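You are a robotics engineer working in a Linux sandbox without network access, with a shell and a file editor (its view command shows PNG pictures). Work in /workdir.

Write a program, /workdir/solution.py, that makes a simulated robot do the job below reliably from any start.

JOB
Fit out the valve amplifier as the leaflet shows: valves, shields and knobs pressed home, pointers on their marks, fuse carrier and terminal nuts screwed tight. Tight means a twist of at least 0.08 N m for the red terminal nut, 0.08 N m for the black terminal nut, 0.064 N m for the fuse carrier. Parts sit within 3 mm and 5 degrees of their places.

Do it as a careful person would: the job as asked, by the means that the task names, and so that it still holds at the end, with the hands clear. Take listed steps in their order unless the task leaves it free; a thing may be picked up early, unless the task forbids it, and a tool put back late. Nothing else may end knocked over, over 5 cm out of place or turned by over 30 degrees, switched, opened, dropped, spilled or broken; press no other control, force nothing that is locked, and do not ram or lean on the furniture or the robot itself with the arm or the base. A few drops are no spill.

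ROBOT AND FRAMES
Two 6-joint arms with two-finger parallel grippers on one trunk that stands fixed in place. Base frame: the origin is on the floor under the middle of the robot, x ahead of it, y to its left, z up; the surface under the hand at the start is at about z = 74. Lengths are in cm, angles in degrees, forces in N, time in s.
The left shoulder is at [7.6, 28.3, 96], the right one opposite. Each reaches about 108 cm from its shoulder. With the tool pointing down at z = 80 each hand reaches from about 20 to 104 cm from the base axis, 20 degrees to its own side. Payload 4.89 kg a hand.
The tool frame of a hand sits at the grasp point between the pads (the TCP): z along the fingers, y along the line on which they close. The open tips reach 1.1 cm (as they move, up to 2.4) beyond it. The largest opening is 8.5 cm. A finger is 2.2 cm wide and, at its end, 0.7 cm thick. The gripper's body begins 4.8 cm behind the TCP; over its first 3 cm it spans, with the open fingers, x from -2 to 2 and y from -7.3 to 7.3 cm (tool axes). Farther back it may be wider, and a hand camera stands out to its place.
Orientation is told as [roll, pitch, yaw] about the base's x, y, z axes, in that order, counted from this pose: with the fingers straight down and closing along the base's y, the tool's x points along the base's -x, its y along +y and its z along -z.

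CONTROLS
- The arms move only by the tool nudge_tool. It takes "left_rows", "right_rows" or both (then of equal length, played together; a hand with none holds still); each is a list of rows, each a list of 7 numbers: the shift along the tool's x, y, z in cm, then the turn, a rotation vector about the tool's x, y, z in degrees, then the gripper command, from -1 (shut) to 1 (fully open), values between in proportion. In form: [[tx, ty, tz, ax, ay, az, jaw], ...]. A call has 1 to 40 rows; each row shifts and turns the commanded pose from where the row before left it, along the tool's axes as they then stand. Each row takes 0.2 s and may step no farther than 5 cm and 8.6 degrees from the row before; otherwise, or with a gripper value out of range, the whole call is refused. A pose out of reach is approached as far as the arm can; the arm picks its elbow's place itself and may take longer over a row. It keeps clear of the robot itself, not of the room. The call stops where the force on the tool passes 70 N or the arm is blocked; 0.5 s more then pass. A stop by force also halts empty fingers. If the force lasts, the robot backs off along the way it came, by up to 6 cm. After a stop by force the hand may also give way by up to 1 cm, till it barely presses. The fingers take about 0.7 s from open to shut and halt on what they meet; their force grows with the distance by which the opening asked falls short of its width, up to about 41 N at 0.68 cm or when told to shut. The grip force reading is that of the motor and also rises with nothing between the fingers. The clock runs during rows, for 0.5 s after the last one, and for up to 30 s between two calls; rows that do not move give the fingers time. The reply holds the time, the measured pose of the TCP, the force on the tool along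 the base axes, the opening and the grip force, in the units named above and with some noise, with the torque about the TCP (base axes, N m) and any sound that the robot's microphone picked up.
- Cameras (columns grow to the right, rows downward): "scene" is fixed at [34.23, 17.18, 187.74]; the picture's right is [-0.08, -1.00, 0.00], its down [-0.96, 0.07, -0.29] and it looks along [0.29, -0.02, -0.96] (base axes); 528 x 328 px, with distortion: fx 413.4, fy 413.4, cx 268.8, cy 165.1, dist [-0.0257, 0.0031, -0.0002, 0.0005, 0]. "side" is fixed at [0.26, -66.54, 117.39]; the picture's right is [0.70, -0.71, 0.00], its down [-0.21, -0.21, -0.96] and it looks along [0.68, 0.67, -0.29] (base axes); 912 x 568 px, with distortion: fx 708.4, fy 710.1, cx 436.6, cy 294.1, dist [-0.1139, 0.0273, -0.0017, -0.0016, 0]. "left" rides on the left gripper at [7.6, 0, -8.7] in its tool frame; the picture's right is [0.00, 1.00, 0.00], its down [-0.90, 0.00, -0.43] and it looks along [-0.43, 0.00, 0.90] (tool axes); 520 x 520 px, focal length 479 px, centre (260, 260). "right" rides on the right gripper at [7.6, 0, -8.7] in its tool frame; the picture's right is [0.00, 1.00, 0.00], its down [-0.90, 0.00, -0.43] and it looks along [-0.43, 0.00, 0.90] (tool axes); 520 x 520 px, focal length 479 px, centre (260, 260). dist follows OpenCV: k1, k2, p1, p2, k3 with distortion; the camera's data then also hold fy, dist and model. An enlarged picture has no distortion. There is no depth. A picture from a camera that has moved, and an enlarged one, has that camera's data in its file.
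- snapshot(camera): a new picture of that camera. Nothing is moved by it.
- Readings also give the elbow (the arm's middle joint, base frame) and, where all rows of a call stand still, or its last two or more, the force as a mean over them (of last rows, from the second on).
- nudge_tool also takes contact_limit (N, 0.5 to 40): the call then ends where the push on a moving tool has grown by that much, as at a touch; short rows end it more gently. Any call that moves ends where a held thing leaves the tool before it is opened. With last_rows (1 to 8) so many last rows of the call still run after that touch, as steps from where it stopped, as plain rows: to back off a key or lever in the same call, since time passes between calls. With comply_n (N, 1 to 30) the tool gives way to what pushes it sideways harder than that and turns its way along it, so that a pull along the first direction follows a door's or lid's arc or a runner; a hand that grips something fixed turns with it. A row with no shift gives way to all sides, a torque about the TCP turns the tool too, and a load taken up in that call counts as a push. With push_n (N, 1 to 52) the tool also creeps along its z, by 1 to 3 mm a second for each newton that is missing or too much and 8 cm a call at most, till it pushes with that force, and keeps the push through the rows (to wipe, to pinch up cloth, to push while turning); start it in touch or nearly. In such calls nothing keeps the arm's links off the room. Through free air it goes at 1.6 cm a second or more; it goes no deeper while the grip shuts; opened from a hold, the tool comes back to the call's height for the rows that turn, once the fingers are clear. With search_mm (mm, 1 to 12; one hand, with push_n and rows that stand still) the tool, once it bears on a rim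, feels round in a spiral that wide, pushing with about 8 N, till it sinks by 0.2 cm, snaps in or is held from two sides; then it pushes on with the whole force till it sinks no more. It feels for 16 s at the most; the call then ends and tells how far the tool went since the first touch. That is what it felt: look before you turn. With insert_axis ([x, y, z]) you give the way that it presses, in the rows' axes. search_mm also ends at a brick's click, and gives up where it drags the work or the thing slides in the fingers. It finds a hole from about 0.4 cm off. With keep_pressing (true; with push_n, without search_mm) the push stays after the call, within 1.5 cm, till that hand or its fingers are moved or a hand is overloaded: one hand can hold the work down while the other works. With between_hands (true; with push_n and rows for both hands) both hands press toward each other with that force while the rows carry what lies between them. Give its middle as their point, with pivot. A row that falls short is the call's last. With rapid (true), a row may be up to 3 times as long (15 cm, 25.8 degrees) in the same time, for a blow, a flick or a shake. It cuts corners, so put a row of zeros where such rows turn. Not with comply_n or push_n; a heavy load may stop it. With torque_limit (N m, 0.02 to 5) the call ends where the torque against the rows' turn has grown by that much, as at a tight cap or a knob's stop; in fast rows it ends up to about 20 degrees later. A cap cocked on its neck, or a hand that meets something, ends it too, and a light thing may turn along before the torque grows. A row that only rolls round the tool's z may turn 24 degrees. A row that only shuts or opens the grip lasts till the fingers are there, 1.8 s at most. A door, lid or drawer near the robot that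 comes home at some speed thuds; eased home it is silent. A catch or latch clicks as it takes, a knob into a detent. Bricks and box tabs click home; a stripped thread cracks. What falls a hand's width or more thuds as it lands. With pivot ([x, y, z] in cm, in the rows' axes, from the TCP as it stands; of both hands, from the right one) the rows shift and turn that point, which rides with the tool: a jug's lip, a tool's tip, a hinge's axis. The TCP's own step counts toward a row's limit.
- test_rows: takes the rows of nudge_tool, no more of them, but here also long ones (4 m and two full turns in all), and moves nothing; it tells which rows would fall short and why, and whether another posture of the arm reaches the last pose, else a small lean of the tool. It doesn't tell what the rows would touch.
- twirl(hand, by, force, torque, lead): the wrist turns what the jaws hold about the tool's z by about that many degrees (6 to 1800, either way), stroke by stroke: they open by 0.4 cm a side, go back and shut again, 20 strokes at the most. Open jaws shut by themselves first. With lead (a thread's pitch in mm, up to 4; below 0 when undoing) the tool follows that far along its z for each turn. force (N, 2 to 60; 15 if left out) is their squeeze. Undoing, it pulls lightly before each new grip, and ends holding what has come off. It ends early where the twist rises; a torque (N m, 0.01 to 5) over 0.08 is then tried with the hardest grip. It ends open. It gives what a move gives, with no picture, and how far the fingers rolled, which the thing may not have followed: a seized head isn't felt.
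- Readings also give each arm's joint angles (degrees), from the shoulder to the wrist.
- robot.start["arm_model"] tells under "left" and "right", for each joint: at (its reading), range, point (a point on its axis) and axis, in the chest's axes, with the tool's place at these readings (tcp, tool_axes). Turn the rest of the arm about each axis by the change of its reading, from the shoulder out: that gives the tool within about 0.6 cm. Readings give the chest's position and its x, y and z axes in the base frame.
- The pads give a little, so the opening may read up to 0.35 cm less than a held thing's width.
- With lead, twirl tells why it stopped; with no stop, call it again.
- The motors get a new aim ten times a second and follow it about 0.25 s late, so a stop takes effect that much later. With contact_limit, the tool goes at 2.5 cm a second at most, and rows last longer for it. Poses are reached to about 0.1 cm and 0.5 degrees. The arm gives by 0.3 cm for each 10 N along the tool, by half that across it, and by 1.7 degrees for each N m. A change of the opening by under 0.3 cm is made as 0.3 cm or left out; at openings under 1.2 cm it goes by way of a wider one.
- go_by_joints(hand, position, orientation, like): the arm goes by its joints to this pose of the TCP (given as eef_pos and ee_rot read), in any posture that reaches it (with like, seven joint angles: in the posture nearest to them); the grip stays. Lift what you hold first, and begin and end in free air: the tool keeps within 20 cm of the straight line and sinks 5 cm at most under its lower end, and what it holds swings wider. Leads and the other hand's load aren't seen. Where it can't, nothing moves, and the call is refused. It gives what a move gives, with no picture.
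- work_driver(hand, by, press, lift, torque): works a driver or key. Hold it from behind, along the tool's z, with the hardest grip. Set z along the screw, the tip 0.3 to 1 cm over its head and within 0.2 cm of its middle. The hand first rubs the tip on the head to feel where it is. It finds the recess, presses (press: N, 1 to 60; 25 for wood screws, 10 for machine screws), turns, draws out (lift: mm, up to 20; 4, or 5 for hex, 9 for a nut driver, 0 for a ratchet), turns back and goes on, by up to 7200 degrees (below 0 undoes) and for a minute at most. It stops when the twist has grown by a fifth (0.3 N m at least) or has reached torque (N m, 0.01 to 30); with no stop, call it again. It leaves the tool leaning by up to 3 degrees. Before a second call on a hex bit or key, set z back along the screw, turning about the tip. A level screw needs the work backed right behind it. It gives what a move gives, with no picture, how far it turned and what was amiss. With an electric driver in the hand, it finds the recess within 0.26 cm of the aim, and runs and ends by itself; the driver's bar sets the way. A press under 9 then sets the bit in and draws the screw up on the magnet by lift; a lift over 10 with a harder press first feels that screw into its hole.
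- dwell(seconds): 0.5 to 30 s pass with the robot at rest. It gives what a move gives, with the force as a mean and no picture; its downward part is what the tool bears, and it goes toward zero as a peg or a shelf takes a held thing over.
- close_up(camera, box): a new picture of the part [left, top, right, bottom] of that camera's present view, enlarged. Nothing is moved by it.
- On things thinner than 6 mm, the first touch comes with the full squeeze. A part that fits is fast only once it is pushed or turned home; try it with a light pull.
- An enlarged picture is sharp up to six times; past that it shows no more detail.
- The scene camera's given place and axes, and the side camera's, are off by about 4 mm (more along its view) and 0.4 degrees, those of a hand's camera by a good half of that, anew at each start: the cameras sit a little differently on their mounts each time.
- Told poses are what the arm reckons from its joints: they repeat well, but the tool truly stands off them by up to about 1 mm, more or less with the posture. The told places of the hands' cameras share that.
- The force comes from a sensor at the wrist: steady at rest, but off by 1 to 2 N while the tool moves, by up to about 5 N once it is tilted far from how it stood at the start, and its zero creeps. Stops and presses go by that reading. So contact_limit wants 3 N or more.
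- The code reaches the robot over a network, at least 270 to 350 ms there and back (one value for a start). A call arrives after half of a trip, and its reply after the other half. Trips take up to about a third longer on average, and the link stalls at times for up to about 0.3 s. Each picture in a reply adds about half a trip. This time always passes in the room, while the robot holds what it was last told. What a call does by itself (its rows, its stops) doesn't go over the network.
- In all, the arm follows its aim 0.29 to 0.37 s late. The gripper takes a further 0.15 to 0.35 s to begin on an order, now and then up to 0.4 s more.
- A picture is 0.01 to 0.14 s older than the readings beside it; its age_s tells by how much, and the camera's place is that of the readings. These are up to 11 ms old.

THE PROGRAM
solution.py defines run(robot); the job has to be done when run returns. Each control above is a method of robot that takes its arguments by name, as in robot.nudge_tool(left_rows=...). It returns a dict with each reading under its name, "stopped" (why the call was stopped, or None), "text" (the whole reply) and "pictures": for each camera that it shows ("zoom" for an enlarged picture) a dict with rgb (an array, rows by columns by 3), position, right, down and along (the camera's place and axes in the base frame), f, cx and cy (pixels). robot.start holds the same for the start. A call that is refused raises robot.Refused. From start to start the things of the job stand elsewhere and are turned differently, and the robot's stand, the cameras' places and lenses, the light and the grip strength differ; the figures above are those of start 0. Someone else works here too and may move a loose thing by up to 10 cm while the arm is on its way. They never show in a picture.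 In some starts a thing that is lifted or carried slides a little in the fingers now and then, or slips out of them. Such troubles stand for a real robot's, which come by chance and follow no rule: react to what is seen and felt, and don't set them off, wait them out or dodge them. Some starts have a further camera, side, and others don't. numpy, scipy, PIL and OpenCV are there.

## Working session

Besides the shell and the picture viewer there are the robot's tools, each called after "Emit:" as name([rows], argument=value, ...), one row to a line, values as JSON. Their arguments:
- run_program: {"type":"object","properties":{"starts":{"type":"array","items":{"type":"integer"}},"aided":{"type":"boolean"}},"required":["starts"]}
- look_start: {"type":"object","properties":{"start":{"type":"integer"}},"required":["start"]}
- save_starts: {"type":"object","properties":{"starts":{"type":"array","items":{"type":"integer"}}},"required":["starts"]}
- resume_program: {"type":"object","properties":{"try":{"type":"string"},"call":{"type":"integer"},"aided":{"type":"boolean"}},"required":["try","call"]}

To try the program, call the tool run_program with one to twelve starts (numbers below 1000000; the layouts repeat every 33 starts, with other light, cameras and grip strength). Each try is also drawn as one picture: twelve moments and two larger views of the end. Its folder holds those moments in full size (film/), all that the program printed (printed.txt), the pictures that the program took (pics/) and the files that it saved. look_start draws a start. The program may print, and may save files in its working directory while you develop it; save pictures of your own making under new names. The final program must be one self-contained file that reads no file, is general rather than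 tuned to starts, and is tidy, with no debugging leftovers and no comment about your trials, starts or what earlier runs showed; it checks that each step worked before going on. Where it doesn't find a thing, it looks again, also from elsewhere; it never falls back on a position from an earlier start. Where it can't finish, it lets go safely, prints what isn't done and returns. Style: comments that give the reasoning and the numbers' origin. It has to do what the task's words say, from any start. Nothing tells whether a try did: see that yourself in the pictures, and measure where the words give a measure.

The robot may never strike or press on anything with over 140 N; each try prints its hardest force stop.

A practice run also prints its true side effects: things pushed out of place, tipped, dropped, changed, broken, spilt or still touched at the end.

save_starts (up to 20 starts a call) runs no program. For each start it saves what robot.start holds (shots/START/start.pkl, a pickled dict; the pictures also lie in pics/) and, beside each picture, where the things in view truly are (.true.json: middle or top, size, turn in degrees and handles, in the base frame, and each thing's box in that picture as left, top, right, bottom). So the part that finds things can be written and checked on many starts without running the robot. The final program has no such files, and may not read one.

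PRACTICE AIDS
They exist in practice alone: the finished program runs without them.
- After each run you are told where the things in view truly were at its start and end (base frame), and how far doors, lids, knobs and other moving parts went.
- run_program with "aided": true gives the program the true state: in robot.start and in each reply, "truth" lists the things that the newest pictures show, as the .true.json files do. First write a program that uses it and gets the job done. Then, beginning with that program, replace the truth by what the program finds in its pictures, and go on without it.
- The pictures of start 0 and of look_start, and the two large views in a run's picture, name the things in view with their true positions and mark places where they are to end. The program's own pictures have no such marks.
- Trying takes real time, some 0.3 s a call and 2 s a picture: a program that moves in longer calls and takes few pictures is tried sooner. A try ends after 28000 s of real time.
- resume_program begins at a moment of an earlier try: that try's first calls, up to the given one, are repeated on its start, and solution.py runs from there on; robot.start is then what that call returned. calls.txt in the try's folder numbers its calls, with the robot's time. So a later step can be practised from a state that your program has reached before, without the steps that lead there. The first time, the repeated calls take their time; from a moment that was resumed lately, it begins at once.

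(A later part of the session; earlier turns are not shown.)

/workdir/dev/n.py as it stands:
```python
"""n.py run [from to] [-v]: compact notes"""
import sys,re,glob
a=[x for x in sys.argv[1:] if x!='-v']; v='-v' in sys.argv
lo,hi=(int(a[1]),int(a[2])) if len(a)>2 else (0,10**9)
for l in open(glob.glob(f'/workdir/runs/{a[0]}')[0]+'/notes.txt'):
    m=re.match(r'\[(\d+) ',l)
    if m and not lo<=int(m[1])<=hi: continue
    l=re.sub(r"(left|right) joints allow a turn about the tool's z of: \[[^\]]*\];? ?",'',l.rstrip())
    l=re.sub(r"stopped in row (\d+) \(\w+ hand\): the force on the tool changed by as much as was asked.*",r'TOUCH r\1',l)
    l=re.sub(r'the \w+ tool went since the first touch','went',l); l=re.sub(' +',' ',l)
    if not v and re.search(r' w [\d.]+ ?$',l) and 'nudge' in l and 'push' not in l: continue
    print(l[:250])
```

```bash
cd /workdir; python dev/n.py 012_start2 38 190 | grep -v "seat shift" | cut -c1-220
```

```text
[38 t74] calibrate 0.77 [ 82.99 -12. 73.95] yaw -0.03
[38 t74] leaflet 0.75 [15.02 -0.06 -0. ]
[38 t74] find_parts 15 of 15
[38 t74] == 0 red terminal nut -> red post
[43 t107] measured(2) 0.80 red terminal nut [68.2 6.02 75.58] ax[-0. -0. 1.] moved 0.05 mark 0.50
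[43 t107] plan right slant 0 cost 0.2 w 1.96/3.06 straight True
[46 t119] confirm [-0.04 -0.01 0. ] 0.1 merit 0.79
[51 t130] take w 1.91 off -0.03 -0.00
[58 t142] in_hand foot [-0.08 -0.01 2.88] d [-0.04 -0.01 0.06] turn [ 0.1 -0.5 0. ] edges 0.77
[62 t151] . nudge r [ 89.71 -19.01 84.32] F [-0.9 -0.3 0.9] w 1.87 TOUCH r14
[63 t218] . twirl r {'by': 1800} [ 89.8 -18.97 84.15] F [-0.8 0.2 0.1] w 2.85 fingers rolled: 1040.0; strokes: 7
[64 t282] . twirl r {'by': 1800} [ 89.81 -19. 83.88] F [-0.4 0.1 0.5] w 2.85 fingers rolled: 900.0; strokes: 6
[65 t317] . twirl r {'by': 1800} [ 89.8 -19. 83.83] F [-0.3 -0.4 0.3] w 2.85 fingers rolled: 199.0; strokes: 4; stopped: the twist at the wrist rose to the torque asked for
[67 t319] on_seat [ 0.01 0. -0.06] tilt 0.3 yaw -0.0 edges 0.81
[67 t319] == 1 black terminal nut -> black post
[71 t327] measured(2) 0.60 black terminal nut [66.88 -2.29 75.5 ] ax[ 0. -0. 1.] moved 0.11 mark 0.50
[71 t327] plan right slant 0 cost 0.3 w 1.96/3.06 straight True
[73 t331] confirm [-0.05 0.01 -0. ] 0.0 merit 0.69
[78 t342] take w 1.99 off -0.02 -0.00
[85 t354] in_hand foot [-0.03 0.01 2.97] d [-0.05 0.01 0.01] turn [ 0. -0.8 0. ] edges 0.84
[89 t363] . nudge r [ 89.85 -25.02 84.33] F [ 0.3 -0.3 1.4] w 1.99 TOUCH r14
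[90 t430] . twirl r {'by': 1800} [ 89.75 -25.07 84. ] F [-0.6 -0.3 0.5] w 3.04 fingers rolled: 1050.0; strokes: 7
[91 t493] . twirl r {'by': 1800} [ 89.84 -25.01 83.79] F [-1. 0.4 0.2] w 2.96 fingers rolled: 900.0; strokes: 6
[92 t529] . twirl r {'by': 1800} [ 89.74 -25.02 83.75] F [ 0.3 -0.2 0.8] w 2.85 fingers rolled: 199.0; strokes: 4; stopped: the twist at the wrist rose to the torque asked for
[94 t532] on_seat [ 0.01 0.01 -0.07] tilt 0.6 yaw -0.0 edges 0.79
[94 t532] == 2 fuse carrier -> fuse holder
[99 t548] measured(2) 0.64 fuse carrier [73.37 22.57 75.61] ax[0.87 0.49 0. ] moved 0.02 mark 0.50
[99 t548] plan left slant -90 cost 0.9 w 1.77/2.87 straight False
[101 t557] confirm [-0.04 0.01 -0. ] 0.4 merit 0.53
[106 t568] take w 1.72 off 0.04 -0.01
[109 t575] . nudge l [51.61 0.44 80.29] F [ 1.2 0.4 -0.1] w 0.0 stopped in row 6 (left hand): the held thing left the tool; the commanded pose is now the measured one
[109 t575] TROUBLE the fuse carrier has slipped out of the fingers
[116 t594] find_parts 1 of 1 fuse carrier [52.28 0.67 75.64] ax[ 0. -0. -1.]
[121 t607] measured(2) 0.46 fuse carrier [52.32 0.71 75.72] ax[ 0.01 0.01 -1. ] moved 0.10 mark 0.50
[121 t607] plan right slant 105 cost 2.8 w 1.77/2.87 straight False
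[124 t619] confirm [-0.07 0.07 -0. ] 0.2 merit 0.41
[128 t628] . nudge r [52.36 2.86 76.86] F [ 2.4 -0.3 -1.3] w 2.92 TOUCH r15
[130 t631] TROUBLE the hand met something on its way to the fuse carrier
[135 t645] measured(2) 0.45 fuse carrier [52.32 0.68 75.7 ] ax[ 0.01 0.01 -1. ] moved 0.12 mark 0.50
[135 t645] plan right slant 105 cost 2.8 w 1.77/2.87 straight False
[138 t657] confirm [-0.09 0.1 -0. ] 0.3 merit 0.38
[141 t664] . nudge r [51.75 2.82 76.84] F [ 1.5 -1.1 -2.3] w 2.92 TOUCH r15
[143 t667] TROUBLE the hand met something on its way to the fuse carrier
[143 t667] TROUBLE the hand met something on its way to the fuse carrier
[143 t667] SKIPPED
[143 t667] == 3 pointer knob -> volume shaft
[147 t676] measured(2) 0.60 pointer knob [ 70.23 -47.8 75.74] ax[-0. 0. 1.] moved 0.18 mark 1.00
[147 t676] plan right slant 0 cost 0.1 w 2.47/3.57 straight True
[149 t680] confirm [-0.04 0.03 -0. ] 0.1 merit 0.63
[154 t690] take w 2.50 off 0.01 -0.00
[161 t703] in_hand foot [-0.02 0.01 2.91] d [-0.02 0.01 0.02] turn [0. 0.1 0.4] edges 0.84
[165 t712] . nudge r [ 76.37 -25.17 83.4 ] F [-0.4 0.1 1.5] w 2.5 TOUCH r16
[166 t719] . nudge r {'push_n': 30} [ 76.38 -25.13 83.4 ] F [-0.9 -0.1 2.8] w 2.5 went: [0.0, 0.04, 0.01]; stopped in row 8 (right hand): it sank and bears again, or is held from two sides; the commanded pose is now the 
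[169 t723] on_seat [0.07 0.03 0.15] tilt 0.5 yaw -0.3 edges 0.71
[177 t740] . nudge r {'push_n': 47} [ 76.39 -25.18 84.47] F [-12.4 -2. 47.4] w 0.0 heard: snap
[178 t742] TROUBLE the right arm fell short of where it was sent
[186 t758] . nudge r {'push_n': 47} [ 76.47 -25.17 84.45] F [-12.6 -1.6 46.6] w 0.0 
[187 t760] TROUBLE the right arm fell short of where it was sent
[187 t760] TROUBLE the right arm fell short of where it was sent
[187 t760] SKIPPED
[187 t760] == 4 pointer knob -> treble shaft
```

```bash
cd /workdir && ls && wc -l src/*.py && cat src/10_geometry.py src/20_robot.py
```

```text
dev
pics
runs
shots
solution.py
src
start0
view
   199 src/10_geometry.py
   131 src/20_robot.py
   155 src/30_shapes.py
   139 src/40_bench.py
   174 src/50_views.py
    54 src/55_colours.py
   175 src/60_finding.py
   299 src/65_parts.py
   261 src/70_arms.py
   244 src/75_plans.py
   181 src/80_looking.py
   140 src/85_handling.py
   131 src/90_job.py
  2283 total
from collections import namedtuple
from dataclasses import dataclass, field, replace
from functools import lru_cache
import itertools

import cv2
import numpy as np
from scipy import ndimage
from scipy.spatial.transform import Rotation

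# ----------------------------------------------------------------------------
# Geometry (cm and degrees throughout)
# ----------------------------------------------------------------------------

X, Y, UP = np.eye(3)
HANDS = ("left", "right")
SIDE = {"left": 1.0, "right": -1.0}

# A pose is a position p and a matrix R whose columns are the frame's axes.
# Most functions also take stacks of them.
Pose = namedtuple("Pose", "p R")


class Trouble(Exception):
    """A step did not work; the message says what was seen or felt."""


def unit(v):
    v = np.asarray(v, float)
    return v / np.maximum(np.linalg.norm(v, axis=-1, keepdims=True), 1e-12)


def length(v):
    return np.linalg.norm(v, axis=-1)


def dot(a, b):
    return np.sum(a * b, axis=-1)


def turn(rotation_vector):
    return Rotation.from_rotvec(rotation_vector, degrees=True).as_matrix()


def turn_between(Ra, Rb):
    """The rotation vector from axes Ra to axes Rb, along the axes Ra."""
    return Rotation.from_matrix(np.swapaxes(Ra, -1, -2) @ Rb).as_rotvec(degrees=True)


def angle(a, b):
    return np.degrees(np.arccos(np.clip(dot(unit(a), unit(b)), -1, 1)))


def heading(degrees):
    a = np.radians(degrees)
    return np.stack([np.cos(a), np.sin(a), np.zeros_like(a)], -1)


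def bearing(v):
    return np.degrees(np.arctan2(v[..., 1], v[..., 0]))


def wrap(degrees):
    return (degrees + 180) % 360 - 180


def axes_about(z, hint=UP):
    """Axes with this z, and with x as near to the hint as it can be."""
    x = hint - dot(hint, z)[..., None] * z
    spare = X - z[..., :1] * z
    x = unit(np.where(length(x)[..., None] > 1e-3, x, spare))
    return np.stack([x, np.cross(z, x), z], -1)


def tool_axes(roll, pitch, yaw):
    """The tool's axes for an orientation as the robot tells it."""
    lean = Rotation.from_euler("xyz", [roll, pitch, yaw], degrees=True).as_matrix()
    return lean @ np.diag([-1.0, 1.0, -1.0])


def place(pose, points):
    """Points given in a frame (or in each of a stack), in the frame's parent."""
    return pose.p[..., None, :] + points @ np.swapaxes(pose.R, -1, -2)


def compose(a, b):
    return Pose(a.p + (a.R @ b.p[..., None])[..., 0], a.R @ b.R)


def inverse(a):
    back = np.swapaxes(a.R, -1, -2)
    return Pose(-(back @ a.p[..., None])[..., 0], back)


def shifted(pose, by):
    return Pose(pose.p + by, pose.R)


def swung(pose, axis, about):
    """The pose turned about a point, the shortest way, till its z is this axis."""
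    R = turn(angle(pose.R[:, 2], axis) * unit(np.cross(pose.R[:, 2], axis)))
    return Pose(about + R @ (pose.p - about), R @ pose.R)


def pick_out(poses, index):
    return Pose(poses.p[index], poses.R[index])


def stack(poses):
    return Pose(np.array([a.p for a in poses]), np.array([a.R for a in poses]))


@dataclass
class Solid:
    """A box, or a cylinder about its z, with its half sizes."""
    pose: Pose
    half: np.ndarray
    round: bool = False
    material: str = None

    def distance(self, points):
        """Signed distance from the surface."""
        q = np.abs((points - self.pose.p) @ self.pose.R)
        if self.round:
            q = [np.hypot(q[..., 0], q[..., 1]) - self.half[0], q[..., 2] - self.half[2]]
        else:
            q = [q[..., k] - self.half[k] for k in range(3)]
        outside = np.sqrt(sum(np.maximum(a, 0) ** 2 for a in q))
        return outside + np.minimum(np.maximum.reduce(q), 0)

    def corners(self):
        return place(self.pose, self.half * np.array(list(itertools.product((-1, 1), repeat=3))))

    def entry(self, eye, rays):
        """At what multiple of its length each ray from the eye meets this solid."""
        o = (eye - self.pose.p) @ self.pose.R
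        d = rays @ self.pose.R
        d = np.where(np.abs(d) < 1e-9, 1e-9, d)
        a, b = (-self.half - o) / d, (self.half - o) / d
        enter, leave = np.minimum(a, b).max(-1), np.maximum(a, b).min(-1)
        if self.round:
            dd = d[..., 0] ** 2 + d[..., 1] ** 2
            middle = -(d[..., 0] * o[0] + d[..., 1] * o[1]) / dd
            square = middle ** 2 - (o[0] ** 2 + o[1] ** 2 - self.half[0] ** 2) / dd
            half_chord = np.sqrt(np.maximum(square, 0))
            enter = np.maximum(enter, middle - half_chord)
            leave = np.minimum(leave, middle + half_chord)
        return np.where((enter < leave) & (leave > 0), enter, np.inf)


class Heap:
    """A soft thing, given by the 1 cm cubes that it fills."""

    def __init__(self, frame, corner, filled):
        self.frame, self.corner = frame, corner
        self.field = ndimage.distance_transform_edt(~filled) - ndimage.distance_transform_edt(filled)
        self.field -= 0.5 * np.sign(self.field)
        ends = box(frame, *np.column_stack([corner, corner + filled.shape]))
        self.pose, self.half = ends.pose, ends.half

    def distance(self, points):
        cells = (points - self.frame.p) @ self.frame.R - self.corner
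        return ndimage.map_coordinates(self.field, cells.T, order=1, mode="nearest")


def box(frame, xs, ys, zs, material=None):
    low, high = np.array([xs, ys, zs], float).T
    return Solid(Pose(place(frame, (low + high)[None] / 2)[0], frame.R), (high - low) / 2,
                 material=material)


def cylinder(frame, x, y, radius, zs):
    solid = box(frame, (x - radius, x + radius), (y - radius, y + radius), zs)
    return replace(solid, round=True)


def clearance(solids, centres, radii):
    """Per row of spheres, the least gap to any solid (3 cm counts as far)."""
    gap = np.full(centres.shape[:-1], 3.0)
    flat = centres.reshape(-1, 3)
    radii = np.broadcast_to(radii, gap.shape).ravel()
    gap = gap.ravel()
    for solid in solids:
        extent = np.abs(solid.pose.R) @ solid.half + 3.0
        near = np.nonzero(np.abs(flat[:, 2] - solid.pose.p[2]) < extent[2] + radii)[0]
        for k in (0, 1):
            near = near[np.abs(flat[near, k] - solid.pose.p[k]) < extent[k] + radii[near]]
        if len(near):
            gap[near] = np.minimum(gap[near], solid.distance(flat[near]) - radii[near])
    return gap.reshape(centres.shape[:-1]).min(-1)


def hidden(solids, eye, points):
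    behind = np.zeros(points.shape[:-1], bool)
    for solid in solids:
        behind |= solid.entry(eye, points - eye) < 1
    return behind


# ----------------------------------------------------------------------------
# The robot's shape and kinematics
# ----------------------------------------------------------------------------

# Link lengths, read off robot.start["arm_model"] with all joints at zero. The
# right arm is the mirror image of the left.
SHOULDER = np.array([6.0, 42.0, 96.0])
UPPER_ARM, FOREARM, WRIST_SIDE, WRIST_LINK, WRIST_TO_TCP = 42.5, 39.2, 13.4, 10.0, 24.2
# The joints' ranges less a few degrees. The elbow stays bent and the fifth joint
# away from 0 and 180, where the arm is singular.
JOINT_LOW = np.array([-165, -90, 9, -60, 22, -171])
JOINT_HIGH = np.array([165, 107, 158, 267, 158, 171])

FULL_OPENING = 8.5
# The hand camera in the tool frame; its axes are right, down and along.
CAMERA = Pose(np.array([7.6, 0, -8.7]),
              np.array([[0, -0.9025, -0.4307], [1, 0, 0], [0, -0.4307, 0.9025]]))
PAD_HALF_WIDTH, PAD_LENGTH, PAD_THICKNESS = 1.1, 3.75, 0.7

Posture = namedtuple("Posture", "joints slack elbow wrist_1 wrist_2 across link")


def posture(hand, pose):
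    """Inverse kinematics, elbow up. `slack` is the angle left to the nearest
    joint limit: below zero the pose is out of reach."""
    mirror = np.array([1, SIDE[hand], 1])
    x, z = pose.R[..., 0] * mirror, pose.R[..., 2] * mirror
    wrist_2 = pose.p * mirror - WRIST_TO_TCP * z - SHOULDER
    rho = np.maximum(length(wrist_2[..., :2]), WRIST_SIDE + 1e-6)
    swing = bearing(wrist_2) + np.degrees(np.arcsin(WRIST_SIDE / rho))
    out, across = heading(swing), heading(swing + 90)
    link = unit(np.cross(z, across))
    wrist_1 = wrist_2 - WRIST_LINK * link
    r, h = dot(wrist_1, out), wrist_1[..., 2]
    cosine = (r * r + h * h - UPPER_ARM ** 2 - FOREARM ** 2) / (2 * UPPER_ARM * FOREARM)
    bend = np.arccos(np.clip(cosine, -1, 1))
    lift = np.arctan2(r, h) - np.arctan2(FOREARM * np.sin(bend),
                                         UPPER_ARM + FOREARM * np.cos(bend))
    joints = np.degrees(np.stack([
        -np.radians(swing), lift, bend,
        lift + bend - np.arctan2(-link[..., 2], dot(link, out)),
        np.arccos(np.clip(-dot(z, across), -1, 1)),
        np.arctan2(dot(x, np.cross(z, link)), -dot(x, link))], -1))
    slack = np.minimum(joints - JOINT_LOW, JOINT_HIGH - joints).min(-1)
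    elbow = UPPER_ARM * (np.sin(lift)[..., None] * out + np.cos(lift)[..., None] * UP)
    return Posture(joints, slack, *[(a + SHOULDER) * mirror for a in (elbow, wrist_1, wrist_2)],
                   across * mirror, link * mirror)


def tool_pose(hand, joints):
    """Forward kinematics, the inverse of `posture`."""
    mirror = np.array([1, SIDE[hand], 1])
    out, across = heading(-joints[..., 0]), heading(90 - joints[..., 0])
    _, lift, bend, q4, q5, q6 = np.radians(np.moveaxis(joints, -1, 0))[..., None]
    link = np.cos(lift + bend - q4) * out - np.sin(lift + bend - q4) * UP
    z = np.sin(q5) * np.cross(across, link) - np.cos(q5) * across
    x = np.sin(q6) * np.cross(z, link) - np.cos(q6) * link
    p = SHOULDER - WRIST_SIDE * across + WRIST_LINK * link + WRIST_TO_TCP * z
    for reach, lean in ((UPPER_ARM, lift), (FOREARM, lift + bend)):
        p = p + reach * (np.sin(lean) * out + np.cos(lean) * UP)
    x, z = x * mirror, z * mirror
    return Pose(p * mirror, np.stack([x, np.cross(z, x), z], -1))


def arm_spheres(hand, pose):
    """Spheres round the elbow, forearm and wrist housings: centres and radii."""
    a = posture(hand, pose)
    forearm_end = a.wrist_1 + (WRIST_SIDE - 0.7) * a.across
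    centres = [a.elbow + k * (forearm_end - a.elbow) for k in np.linspace(0, 1, 6)]
    centres += [a.wrist_1 + 5 * a.across, a.wrist_1, a.wrist_1 - 2 * a.link, a.wrist_2,
                a.wrist_2 - 2 * pose.R[..., 2]]
    return np.stack(centres, -2), np.array([7.5, 5.5, 5, 5, 5, 5.5, 5, 5, 5, 5, 5])


def tip_reach(opening):
    """How far the tips reach beyond the TCP: the fingers swing on 5.7 cm links,
    from 1.1 cm when open to 2.4 cm when nearly shut."""
    sideways = 3.72 - (FULL_OPENING - opening) / 2
    return np.sqrt(5.7 ** 2 - sideways ** 2) - 3.24


def hand_spheres(opening):
    """Spheres that fill the hand, in the tool frame: centres and radii. The
    sizes are the data sheet's, and the rest is taken from a side view."""
    y, tip = opening / 2, tip_reach(opening)
    finger = [(x, y + t, tip, 0) for x in (-1.05, 1.05) for t in (0, PAD_THICKNESS)]
    finger += [(x, y + 0.35, tip - d, 0.35) for x in (-0.75, 0, 0.75) for d in (0.35, 1.1)]
    finger += [(x, y + 0.35, tip - d, 0.35) for x in (-0.75, 0.75) for d in (1.9, 2.7, 3.4)]
    finger += [(x, y + 0.95, tip - d, 0.38) for x in (-0.55, 0.55) for d in (0.95, 2, 3)]
    for x in (-0.9, 0.9):
        finger += [(x, y + 0.9, tip - 4.5, 0.85), (x, y + 2.0, tip - 4.9, 0.8),
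                   (x, y / 2 + 4.0, tip - 6.9, 1.0), (x, y / 4 + 5.3, tip - 9.2, 1.1),
                   (x, y / 2 + 1.1, tip - 6.8, 0.9)]
    body = [(x, side, -6.0, 1.2) for x in (-0.8, 0.8) for side in (-1.2, 1.2)]
    body += [(0, side, -8.3, 2.3) for side in (-2, 2)]
    body += [(2.6 * np.cos(a), 2.6 * np.sin(a), -11.4, 1.3) for a in np.arange(8) * np.pi / 4]
    body += [(0, 0, z, 4.0) for z in (-14, -17, -20)]
    body += [(5.3, 0, -11.4, 1.1), (8.1, -0.4, -9.9, 1.75), (8.1, 0.4, -9.9, 1.75)]
    spheres = np.array(finger + [(x, -side, z, r) for x, side, z, r in finger] + body)
    return spheres[:, :3], spheres[:, 3]


def finger_solids(tool, opening):
    """The fingers as boxes, to tell what they hide from the hand's camera."""
    y, tip = opening / 2, tip_reach(opening)
    solids = []
    for side in (-1, 1):
        for half, near, far, zs in ((1.15, 0.0, 0.75, (tip - 4.0, tip + 0.05)),
                                    (1.05, 0.6, 1.45, (tip - 4.0, tip - 0.5)),
                                    (2.0, -0.1, 3.5, (-9.0, tip - 3.9))):
            solids.append(box(tool, (-half, half), sorted((side * (y + near), side * (y + far))), zs))
    return solids


def rod(start, end, radius):
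    frame = Pose(start, axes_about(unit(end - start)))
    return cylinder(frame, 0, 0, radius, (0, length(end - start)))


def arm_solids(hand, pose, opening):
    """One arm and its hand, as obstacles to the other arm and to its view."""
    a = posture(hand, pose)
    forearm_end = a.wrist_1 + WRIST_SIDE * a.across
    z = pose.R[:, 2]
    return [rod(SHOULDER * [1, SIDE[hand], 1], a.elbow, 9.0),
            rod(a.elbow - 7 * unit(forearm_end - a.elbow), forearm_end, 6.5),
            rod(forearm_end + 5 * a.across, a.wrist_1 - 5 * a.across, 5.5),
            rod(a.wrist_1 - 6 * a.link, a.wrist_2 + 5 * a.link, 5.0),
            rod(a.wrist_2 - 6 * z, pose.p - 9.5 * z, 4.5),
            box(pose, (-2, 2), (-7, 7), (-9.5, -4.8)),
            box(pose, (2, 10), (-2.2, 2.2), (-12.5, -8))] + finger_solids(pose, opening)
```

```bash
cd /workdir && cat src/30_shapes.py src/40_bench.py src/50_views.py
```

```text
# ----------------------------------------------------------------------------
# What the things look like
# ----------------------------------------------------------------------------

# All parts and their seats are bodies of revolution, described along s, the
# height above their foot. The sizes are measured in enlarged pictures.
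Section = namedtuple("Section", "s0 s1 r0 r1 material")
TINTS = ["grey", "dark", "dim", "steel", "red", "brown", "wood", "strange"]


class Shape:
    """A stack of sections, and the circles (s, r) that show as edges on it.
    Through a valve's glass show its dim anode and the mirror inside its dome."""

    def __init__(self, name, sections, circles, within=()):
        self.name = name
        self.sections = [Section(*a) for a in sections]
        pieces = self.sections + [Section(*a) for a in within]
        self.opaque = [a for a in pieces if a.material not in ("glass", "dome", "pins")]
        self.length = self.sections[-1].s1
        self.radius = max(max(a.r0, a.r1) for a in self.sections)
        self.large, self.stubby = self.length > 6, self.length < 2
        # Edge samples, about 0.45 cm apart: s, r, and the angle round the axis
        # (circles) or the slope and the side (flanks).
        self.circle_points = np.array([
            (s, r, a) for s, r in circles
            for a in np.linspace(-np.pi, np.pi, 4 * max(3, round(3.5 * r)), endpoint=False)])
        self.flank_points = np.array([
            (s0 + k * (s1 - s0), r0 + k * (r1 - r0), (r1 - r0) / (s1 - s0), side)
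            for s0, s1, r0, r1, material in pieces if material not in ("pins", "dome", "dim")
            for k in middles(max(2, round((s1 - s0) / 0.45))) for side in (-1, 1)])
        # Points well inside, and the tint that any picture should have there.
        inside = [(0.8 * r0 * heading(90.0 * k + 360 * share) + (s0 + share * (s1 - s0)) * UP,
                   TINTS.index(material)) for s0, s1, r0, _, material in pieces if material in TINTS
                  for share in middles(max(2, round((s1 - s0) / 0.7))) for k in range(4)]
        self.inside, self.inside_tints = (np.array([a[k] for a in inside]) for k in (0, 1))

    def radius_at(self, s):
        for s0, s1, r0, r1, _ in self.sections:
            if s <= s1:
                break
        return r0 + (r1 - r0) * np.clip((s - s0) / (s1 - s0), 0, 1)

    def edges(self, foot, axis, eye):
        """Points on the edges as seen from the eye, their tangents, and which
        of them the shape does not hide itself. Takes stacks of feet and axes."""
        frame = Pose(foot, axes_about(axis, eye - foot))
        away = np.maximum(dot(eye - foot, frame.R[..., 0]), 1e-3)[..., None]
        above = dot(eye - foot, axis)[..., None]

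        s, r, a = self.circle_points.T
        circles = (r * np.cos(a), r * np.sin(a), s, -np.sin(a), np.cos(a), 0, True)
        # A flank is where the surface's tangent plane passes through the eye.
        s, r, slope, side = self.flank_points.T
        grazing = (r + slope * (above - s)) / away
        cos = np.clip(grazing, -1, 1)
        sin = side * np.sqrt(1 - cos * cos)
        flanks = (r * cos, r * sin, s, slope * cos, slope * sin, 1, np.abs(grazing) < 1)
        size = foot.shape[:-1] + (len(self.circle_points),)
        x, y, z, tx, ty, tz, seen = (
            np.concatenate([np.broadcast_to(a, size), np.broadcast_to(b, cos.shape)], -1)
            for a, b in zip(circles, flanks))

        dx, dz = away - x, above - z
        dz = np.where(np.abs(dz) < 1e-6, 1e-6, dz)
        for s0, s1, r0, r1, _ in self.opaque:
            a, b = (s0 + 0.01 - z) / dz, (s1 - 0.01 - z) / dz
            enter, leave = np.maximum(np.minimum(a, b), 0), np.maximum(a, b)
            t = np.clip((y * y - x * dx) / (dx * dx + y * y), enter, leave)
            radius = r0 + (r1 - r0) * np.clip((z + t * dz - s0) / (s1 - s0), 0, 1)
            inside = np.hypot(x + t * dx, y - t * y) < radius - 0.02
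            seen = seen & ~(inside & (leave > enter))
        back = np.swapaxes(frame.R, -1, -2)
        return place(frame, np.stack([x, y, z], -1)), np.stack([tx, ty, tz], -1) @ back, seen


def middles(count):
    return (np.arange(count) + 0.5) / count


POWER_SOCKET = Shape("socket", [(0, 1.2, 1.77, 1.77, "white")], [(1.2, 1.77), (1.2, 0.98)])
SMALL_SOCKET = Shape("socket", [(0, 0.9, 1.19, 1.19, "white")], [(0.9, 1.19), (0.9, 0.56)])
FUSE_HOLDER = Shape("holder", [(0, 2.2, 0.88, 0.88, "dark")], [(0, 0.88), (2.2, 0.88), (2.2, 0.29)])
POST = Shape("post", [(0, 0.75, 0.97, 0.97, "dark"), (0.75, 2.2, 0.2, 0.2, "steel")],
             [(0, 0.97), (0.75, 0.97), (2.2, 0.2)])
SHAFT = Shape("shaft", [(0, 0.3, 0.5, 0.5, "steel"), (0.3, 1.35, 0.3, 0.3, "steel"),
                        (1.35, 1.6, 0.3, 0.08, "steel")], [(1.6, 0.08)])

POWER_VALVE = Shape(
    "power valve",
    [(0, 1.1, 0.95, 0.95, "pins"), (1.1, 3.35, 1.63, 1.63, "dark"), (3.35, 8.6, 1.45, 1.45, "glass"),
     (8.6, 9.3, 1.45, 1.05, "dome"), (9.3, 9.7, 1.05, 0.3, "dome")],
    [(1.1, 1.63), (3.35, 1.63), (3.98, 1.16), (7.62, 1.16), (8.6, 1.34)],
    [(4.1, 7.5, 0.55, 0.55, "dim"), (8.6, 9.2, 1.34, 0.98, "mirror")])
RECTIFIER = Shape(
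    "rectifier valve",
    [(0, 1.1, 0.95, 0.95, "pins"), (1.1, 3.35, 1.63, 1.63, "brown"), (3.35, 6.97, 1.44, 2.09, "glass"),
     (6.97, 8.93, 2.09, 1.5, "glass"), (8.93, 9.9, 1.5, 1.5, "glass"), (9.9, 10.9, 1.5, 0.6, "dome")],
    [(1.1, 1.63), (3.35, 1.63), (3.98, 1.2), (8.52, 1.2), (9.79, 1.39)],
    [(4.1, 8.4, 0.55, 0.55, "dim"), (9.8, 10.4, 1.39, 0.92, "mirror")])
SMALL_VALVE = Shape(
    "small valve",
    [(0, 0.7, 0.55, 0.55, "pins"), (0.7, 4.5, 1.05, 1.05, "glass"), (4.5, 5.4, 1.05, 0.4, "dome")],
    [(1.0, 1.04), (1.39, 0.85), (4.3, 0.88), (5.4, 0.36)],
    [(1.5, 4.0, 0.45, 0.45, "dim"), (4.5, 5.4, 0.9, 0.36, "mirror")])
SHIELD_HOLE = 0.58
SHIELD = Shape("valve shield", [(0, 6.2, 1.385, 1.385, "steel")],
               [(0, 1.385), (0, 1.245), (6.2, 1.385), (6.2, SHIELD_HOLE)])
POINTER_HEIGHT, POINTER_HALF_WIDTH = 1.85, 0.1
KNOB = Shape("pointer knob", [(0, 1.8, 1.235, 1.235, "dark")], [(0, 1.235), (1.77, 1.195)])
RED_NUT, BLACK_NUT = (
    Shape(name + " terminal nut", [(0, 0.4, 0.7, 0.7, material), (0.4, 1.5, 0.98, 0.98, material)],
          [(0, 0.7), (0, 0.33), (0.4, 0.98), (1.5, 0.98), (1.5, 0.33)])
    for name, material in (("red", "red"), ("black", "dark")))
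FUSE_CARRIER = Shape("fuse carrier", [(0, 2.0, 0.265, 0.265, "steel"), (2.0, 3.4, 0.885, 0.885, "grey")],
                     [(0, 0.265), (2.0, 0.885), (3.4, 0.85)])


@dataclass(eq=False)
class Part:
    """A part and its pose: at its foot, z along it, and x along a knob's pointer."""
    shape: Shape
    pose: Pose
    seat: object = None  # once it is fitted

    @property
    def axis(self):
        return self.pose.R[:, 2]

    @property
    def middle(self):
        return self.pose.p + self.axis * self.shape.length / 2

    @property
    def top(self):
        return self.pose.p + self.axis * self.shape.length

    def flipped(self):
        return replace(self, pose=Pose(self.top, self.pose.R * [1, -1, -1]))

    def solids(self):
        """Cylinders; a cone is cut into slices that differ by 1.5 mm at most."""
        solids = []
        for s0, s1, r0, r1, _ in self.shape.sections:
            cuts = np.linspace(0, 1, 2 + min(int(abs(r1 - r0) / 0.15), int((s1 - s0) / 0.6)))
            solids += [cylinder(self.pose, 0, 0, r0 + (a + b) / 2 * (r1 - r0),
                                (s0 + a * (s1 - s0), s0 + b * (s1 - s0))) for a, b in zip(cuts, cuts[1:])]
        return solids

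    def spheres(self):
        """Small spheres that line its surface."""
        centres = [(min(r0, r1) - 0.25) * heading(a) + s * UP for s0, s1, r0, r1, _ in self.shape.sections
                   for s in np.linspace(s0 + 0.2, s1 - 0.2, 2 + int((s1 - s0) / 1.5))
                   for a in middles(6) * 360]
        return place(self.pose, np.array(centres)), np.full(len(centres), 0.25)
# ----------------------------------------------------------------------------
# The bench
# ----------------------------------------------------------------------------

# The table, the board with its racks and the chassis keep their places towards
# each other. They are given in the bench frame: its origin is on the table under
# the middle of the chassis, and x runs from the front of the chassis to its rear.
# The sizes are measured in the hand cameras' pictures.
TABLE_HEIGHT = 74.0
MAT, DECK = 0.8, 6.0
TABLE = ((-48, 36), (-61.5, 61.5), (-5, 0))
BOARD = ((-20.5, 12.5), (-41, 41), (0, MAT))
GREEN_MAT = ((-20, 12), (-40.5, 40.5), (0, MAT + 0.01))
RACKS = [((3.5, 8.5), (20, 40), (MAT, 2.2)), ((3.5, 8.5), (-35, -22), (MAT, 2.2)),
         ((-5.8, -2.2), (23.5, 36), (MAT, 3.0)), ((-5.8, -2.2), (-27.5, -22.5), (MAT, 3.0))]
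# The holes in the racks: x, y, the height of the rim, and the radius.
RACK_HOLES = np.array([(6, y, 2.2, 1.07) for y in (23, 30, 37, -25, -32)]
                      + [(-4, 33.5, 3.0, 0.65), (-4, -25, 3.0, 0.65), (-4, 25.5, 3.0, 0.35)])
CHASSIS = ((-10, 10), (-17, 17), (MAT, DECK))
CREAM_DECK = ((-9.8, 9.8), (-15.5, 15.5), (MAT, DECK + 0.01))
TRANSFORMERS = [((3.3, 9.3), (-1.4, 6), (DECK, 12.2)), ((3.3, 9.3), (7.5, 15), (DECK, 12.2))]

# The seats on the chassis: what each is and where it stands.
Seat = namedtuple("Seat", "name shape x y")
RED_POST = Seat("red post", POST, 6.8, -7.0)
BLACK_POST = Seat("black post", POST, 6.8, -13.0)
HOLDER = Seat("fuse holder", FUSE_HOLDER, -6.8, 14.2)
SHAFTS = [Seat(name + " shaft", SHAFT, -6.6, y)
          for name, y in (("volume", -13.2), ("treble", -7.8), ("bass", -2.4))]
PREAMPS = [Seat(name + " preamp socket", SMALL_SOCKET, -6.8, y)
           for name, y in (("left", 8.8), ("right", 3.4))]
RECTIFIER_SOCKET = Seat("rectifier socket", POWER_SOCKET, -0.8, 13.0)
POWERS = [Seat(f"power socket {k + 1}", POWER_SOCKET, -0.8, y)
          for k, y in enumerate((6.2, 0.2, -5.8, -11.8))]
SEATS = [RED_POST, BLACK_POST, HOLDER, RECTIFIER_SOCKET] + SHAFTS + PREAMPS + POWERS

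# The leaflet's steps. For each kind of part: the heights of its foot over the deck
# where it first meets its seat and where it is home, and for a threaded one the twist
# to give it, which is half as much again as the job asks for.
Step = namedtuple("Step", "shape seats rim home torque", defaults=[None])
STEPS = [Step(RED_NUT, [RED_POST], 2.2, 0.8, 0.12),
         Step(BLACK_NUT, [BLACK_POST], 2.2, 0.8, 0.12),
         Step(FUSE_CARRIER, [HOLDER], 2.2, 0.2, 0.096),
         Step(KNOB, SHAFTS, 1.6, 0.3),
         Step(SMALL_VALVE, PREAMPS, 0.9, 0.2),
         Step(SHIELD, PREAMPS, 5.6, 0.05),
         Step(RECTIFIER, [RECTIFIER_SOCKET], 1.2, 0.1),
         Step(POWER_VALVE, POWERS, 1.2, 0.1)]
THREAD_LENGTH, THREAD_PITCH = 0.65, 1.0  # in cm and in mm
KIT = [step.shape for step in STEPS for _ in step.seats]

# The leaflet is a card stand behind the chassis, whose place varies. Its frame is
# at the middle of the front foot; the printed face leans back over a base sheet.
LEAFLET_HALF_WIDTH, LEAFLET_DEPTH, LEAFLET_SLANT, LEAFLET_LEAN = 20.8, 17.5, 30.5, 27.0

# The robot's shoulder beam and column, in the base frame.
TRUNK = box(Pose(np.zeros(3), np.eye(3)), (-20, 14), (-50, 50), (0, 100))


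def within(xy, extent, margin=0.0):
    (x0, x1), (y0, y1), _ = extent
    x, y = xy[..., 0], xy[..., 1]
    return (x > x0 - margin) & (x < x1 + margin) & (y > y0 - margin) & (y < y1 + margin)


def ground_height(xy):
    """The height of what a thing would rest on, in the bench frame."""
    height = np.zeros(xy.shape[:-1])
    for extent in [BOARD, *RACKS, CHASSIS, *TRANSFORMERS]:
        height = np.where(within(xy, extent), extent[2][1], height)
    return height


def level_frame(x, y, z, yaw):
    p = np.stack(np.broadcast_arrays(x, y, z), -1).astype(float)
    return Pose(p, turn(np.asarray(yaw, float)[..., None] * UP))


def leaflet_face(frame):
    """The frame of the printed face: z runs up along it."""
    return Pose(frame.p, frame.R @ turn(LEAFLET_LEAN * Y))


class Bench:
    """Where the fixed things stand, and what is known of the loose ones."""

    def __init__(self, frame):
        self.frame = frame
        self.leaflet = None
        self.cloths = []
        self.parts = []

    def at(self, x, y, z):
        return self.frame.p + np.stack(np.broadcast_arrays(x, y, z), -1) @ self.frame.R.T

    def local(self, points):
        return (points - self.frame.p) @ self.frame.R

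    def foot_of(self, seat):
        return self.at(seat.x, seat.y, DECK)

    def home(self, step, seat):
        """The pose of a part that is home. A knob's mark is straight behind its shaft."""
        return Pose(self.at(seat.x, seat.y, DECK + step.home), self.frame.R)

    def loose(self):
        return [part for part in self.parts if part.seat is None]

    def missing(self):
        """The shapes of the parts whose places are not known."""
        shapes = list(KIT)
        for part in self.parts:
            shapes.remove(part.shape)
        return shapes

    def furniture(self):
        solids = [box(self.frame, *extent, material) for material, extents in (
            ("wood", [TABLE, BOARD, *RACKS]), ("mat", [GREEN_MAT]), (None, [CHASSIS, *TRANSFORMERS]),
            ("deck", [CREAM_DECK])) for extent in extents]
        if self.leaflet is None:
            # Not measured yet: allow for wherever it may stand behind the chassis.
            foot, half_width = Pose(self.at(12.5, 0, 0), self.frame.R), LEAFLET_HALF_WIDTH + 8
        else:
            foot, half_width = self.leaflet, LEAFLET_HALF_WIDTH + 0.3
        width = (-half_width, half_width)
        return solids + [box(leaflet_face(foot), (-0.3, 3), width, (-1, LEAFLET_SLANT + 0.5)),
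                         box(foot, (0, LEAFLET_DEPTH + 0.5), width, (0, 0.2))]

    def obstacles(self, but=()):
        """Everything solid on the bench, but for some seats and parts."""
        solids = self.furniture() + [TRUNK]
        for seat in SEATS:
            if seat not in but:
                solids += [cylinder(self.frame, seat.x, seat.y, a.r0, (DECK + a.s0, DECK + a.s1))
                           for a in seat.shape.sections]
        for part in self.parts:
            if part not in but:
                solids += part.solids()
        return solids
# ----------------------------------------------------------------------------
# Pictures
# ----------------------------------------------------------------------------

RANDOM = np.random.default_rng(0)
GROUNDS = [None, "wood", "mat", "deck"]
IDENTITY = Pose(np.zeros(3), np.eye(3))


class View:
    """A picture and its camera. Colours are kept as logarithms, so that light,
    shade and the camera's colour cast only add to them."""

    def __init__(self, picture, source, mount=IDENTITY):
        self.source, self.blockers = source, []
        self.f = picture["f"]
        self.centre = np.array([picture["cx"], picture["cy"]]) - 0.5
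        rgb = np.asarray(picture["rgb"], np.float32)
        if "dist" in picture:
            lens = np.array([[self.f, 0, self.centre[0]], [0, picture["fy"], self.centre[1]], [0, 0, 1]])
            ideal = lens.copy()
            ideal[1, 1] = self.f
            rgb = cv2.undistort(rgb, lens, np.array(picture["dist"], float), None, ideal)
        self.size = np.array(rgb.shape[1::-1])
        # The offset keeps the grain of near-black pixels from counting as contrast.
        self.colour = np.log(cv2.GaussianBlur(rgb, (0, 0), 0.9) + 10)
        axes = np.array([picture["right"], picture["down"], picture["along"]], float).T
        self.told = Pose(np.array(picture["position"], float), Rotation.from_matrix(axes).as_matrix())
        self.camera = compose(self.told, mount)
        # For a hand's camera: the tool's pose by the camera's data, and by the arm's reading.
        self.tool = self.reading = compose(self.told, inverse(CAMERA))

    def aim(self, pose):
        """A pose seen in the picture, as the arm's readings would tell it."""
        return compose(compose(self.reading, inverse(self.tool)), pose)

    def project(self, points):
        """Pixels, and depths along the camera's axis."""
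        q = (points - self.camera.p) @ self.camera.R
        depth = np.maximum(q[..., 2], 0.1)
        return self.centre + q[..., :2] * (self.f / depth)[..., None], depth

    def frames(self, pixels, margin=2):
        return (np.abs(pixels - (self.size - 1) / 2) < (self.size - 1) / 2 - margin).all(-1)

    def expect(self, solids):
        """Works out, for every other pixel, how far off the first of these solids
        (or of the robot's own parts) is, and what it is made of."""
        u, v = np.meshgrid(*(np.arange(0, a, 2) for a in self.size))
        rays = np.dstack([(np.dstack([u, v]) - self.centre) / self.f, np.ones(u.shape)]) @ self.camera.R.T
        self.depth = np.full(u.shape, np.inf)
        self.ground = np.zeros(u.shape, int)
        for solid in self.blockers + solids:
            pixels, depth = self.project(solid.corners())
            if depth.max() > 0.1:
                (u0, v0), (u1, v1) = np.clip([pixels.min(0) / 2, pixels.max(0) / 2 + 2], 0, 999).astype(int)
                part = np.s_[v0:v1, u0:u1] if depth.min() > 0.1 else np.s_[:, :]
                entry = solid.entry(self.camera.p, rays[part])
                self.ground[part][entry < self.depth[part]] = GROUNDS.index(solid.material)
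                self.depth[part] = np.minimum(self.depth[part], entry)

    def shows(self, points):
        """Which points are in the picture and not behind what is expected there."""
        pixels, depth = self.project(points)
        u, v = np.moveaxis(np.clip(pixels / 2 + 0.5, 0, self.size // 2 - 1).astype(int), -1, 0)
        return self.frames(pixels) & (depth < self.depth[v, u] + 0.6)

    def across(self, pixels, tangents):
        """The unit normals, in the picture, of edges with these tangents."""
        t = tangents @ self.camera.R
        along = t[..., :2] - (pixels - self.centre) * (t[..., 2:] / self.f)
        return unit(np.stack([along[..., 1], -along[..., 0]], -1))


def sample(image, pixels):
    """The image at these pixels, interpolated."""
    count, width = pixels[..., 0].size, 1024
    flat = np.zeros((count + width - count % width, 2), np.float32)
    flat[:count] = pixels.reshape(-1, 2)
    values = cv2.remap(image, flat.reshape(-1, width, 2), None, cv2.INTER_LINEAR,
                       borderMode=cv2.BORDER_REPLICATE)
    return values.reshape(len(flat), -1)[:count].reshape(pixels.shape[:-1] + image.shape[2:])


def climb(score, guesses, spread, rounds=6, tries=40):
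    """Improves each guess by random steps that shrink; gives guesses and scores."""
    rows = np.arange(len(guesses))
    for k in range(rounds):
        steps = RANDOM.standard_normal((len(guesses), tries, guesses.shape[1]))
        steps[:, 0] = 0
        trials = guesses[:, None] + steps * np.array(spread) * 0.7 ** k
        scores = score(trials.reshape(-1, guesses.shape[1])).reshape(-1, tries)
        guesses, best = trials[rows, scores.argmax(1)], scores.max(1)
    return guesses, best


def grid(*ranges):
    return np.array(list(itertools.product(*ranges)), float)


def crispness(view, points, tangents, width):
    """For each point, from 0 to 1: is there an edge within `width` cm of it?"""
    pixels, depth = view.project(points)
    step = view.across(pixels, tangents) * np.maximum(width * view.f / depth, 1.2)[..., None]
    contrast = length(sample(view.colour, pixels + step) - sample(view.colour, pixels - step))
    return contrast / (contrast + 0.2)


Edges = namedtuple("Edges", "points normals offsets strengths pixel")


def find_edges(view, points, tangents, reach):
    """Looks up to `reach` cm to either side of each expected edge for the real
    one. Gives for each the direction in which it looked, how far along that the
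    edge lies, its contrast (0 where there is none) and the size of a pixel."""
    pixels, depth = view.project(points)
    normals = view.across(pixels, tangents)
    pixel = depth / view.f
    span = max(reach / np.median(pixel), 2.5)
    steps = np.arange(-np.ceil(span) - 2, np.ceil(span) + 2.1)
    line = pixels[:, None] + steps[:, None] * normals[:, None]
    # Two lines side by side: their mean has less grain, and their difference
    # tells an edge that runs the wrong way.
    aside = 1.2 * np.stack([normals[:, 1], -normals[:, 0]], -1)[:, None]
    one, other = sample(view.colour, line + aside), sample(view.colour, line - aside)
    both = one + other
    contrast = length(both[:, 2:] - both[:, :-2]) / 4
    askew = length(one - other)[:, 1:-1] / 2.4
    before, here, after = contrast[:, :-2], contrast[:, 1:-1], contrast[:, 2:]
    is_edge = (here > before) & (here >= after) & (askew[:, 1:-1] < 0.7 * here)
    steps = steps[2:-2]
    merit = is_edge * np.sqrt(here) * np.exp(-0.7 * (steps / span) ** 2)
    best = np.arange(len(points)), merit.argmax(1)
    before, here, after = before[best], here[best], after[best]
    offsets = steps[best[1]] + 0.5 * (after - before) / np.maximum(2 * here - before - after, 1e-6)
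    found = is_edge[best] & view.frames(pixels, 4)
    ahead = -dot(normals, pixels - view.centre)[:, None] / view.f
    return Edges(points, np.hstack([normals, ahead]) @ view.camera.R.T,
                 np.where(found, offsets * pixel, 0), np.where(found, here, 0), pixel)


def support(found, tolerance=0.045):
    """The share of the expected edges that are there: clear, and within about a
    pixel plus the tolerance."""
    if not found:
        return 0.0
    offsets, strengths, pixel = (np.concatenate([e[k] for e in found]) for k in (2, 3, 4))
    return float(np.mean(strengths / (strengths + 0.03) * np.exp(-offsets ** 2 / (pixel ** 2 + tolerance ** 2) / 2)))


def slopes(edges, about):
    """How each edge moves with a shift (cm) and a turn (radians) about a point."""
    return np.hstack([edges.normals, np.cross(edges.points - about, edges.normals)])


def moved(pose, twist, about):
    R = turn(np.degrees(twist[3:]))
    return Pose(about + R @ (pose.p - about) + twist[:3], R @ pose.R)


def robust_step(jacobian, edges, tolerance, drift, leeway):
    """The change of the unknowns that brings the model's edges onto the found
    ones. Edges that stay more than `tolerance` off hardly count. The unknowns
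    have drifted so far from what was expected, and have this much leeway."""
    offsets, strengths, pixel = (np.concatenate([e[k] for e in edges]) for k in (2, 3, 4))
    # A clear edge is good to about a pixel, since neighbouring samples err alike.
    trust = (strengths / (strengths + 0.03)) ** 2 / (pixel ** 2 + 0.02 ** 2)
    prior = 1 / np.asarray(leeway, float) ** 2
    step = np.zeros(len(prior))
    for scale in (2.0, 1.4, 1.0, 1.0):
        left = (offsets - jacobian @ step) / (scale * np.maximum(tolerance, pixel))
        weighted = jacobian.T * (trust / (1 + left ** 2) ** 2)
        step = np.linalg.solve(weighted @ jacobian + np.diag(prior), weighted @ offsets - prior * drift)
    return step
```

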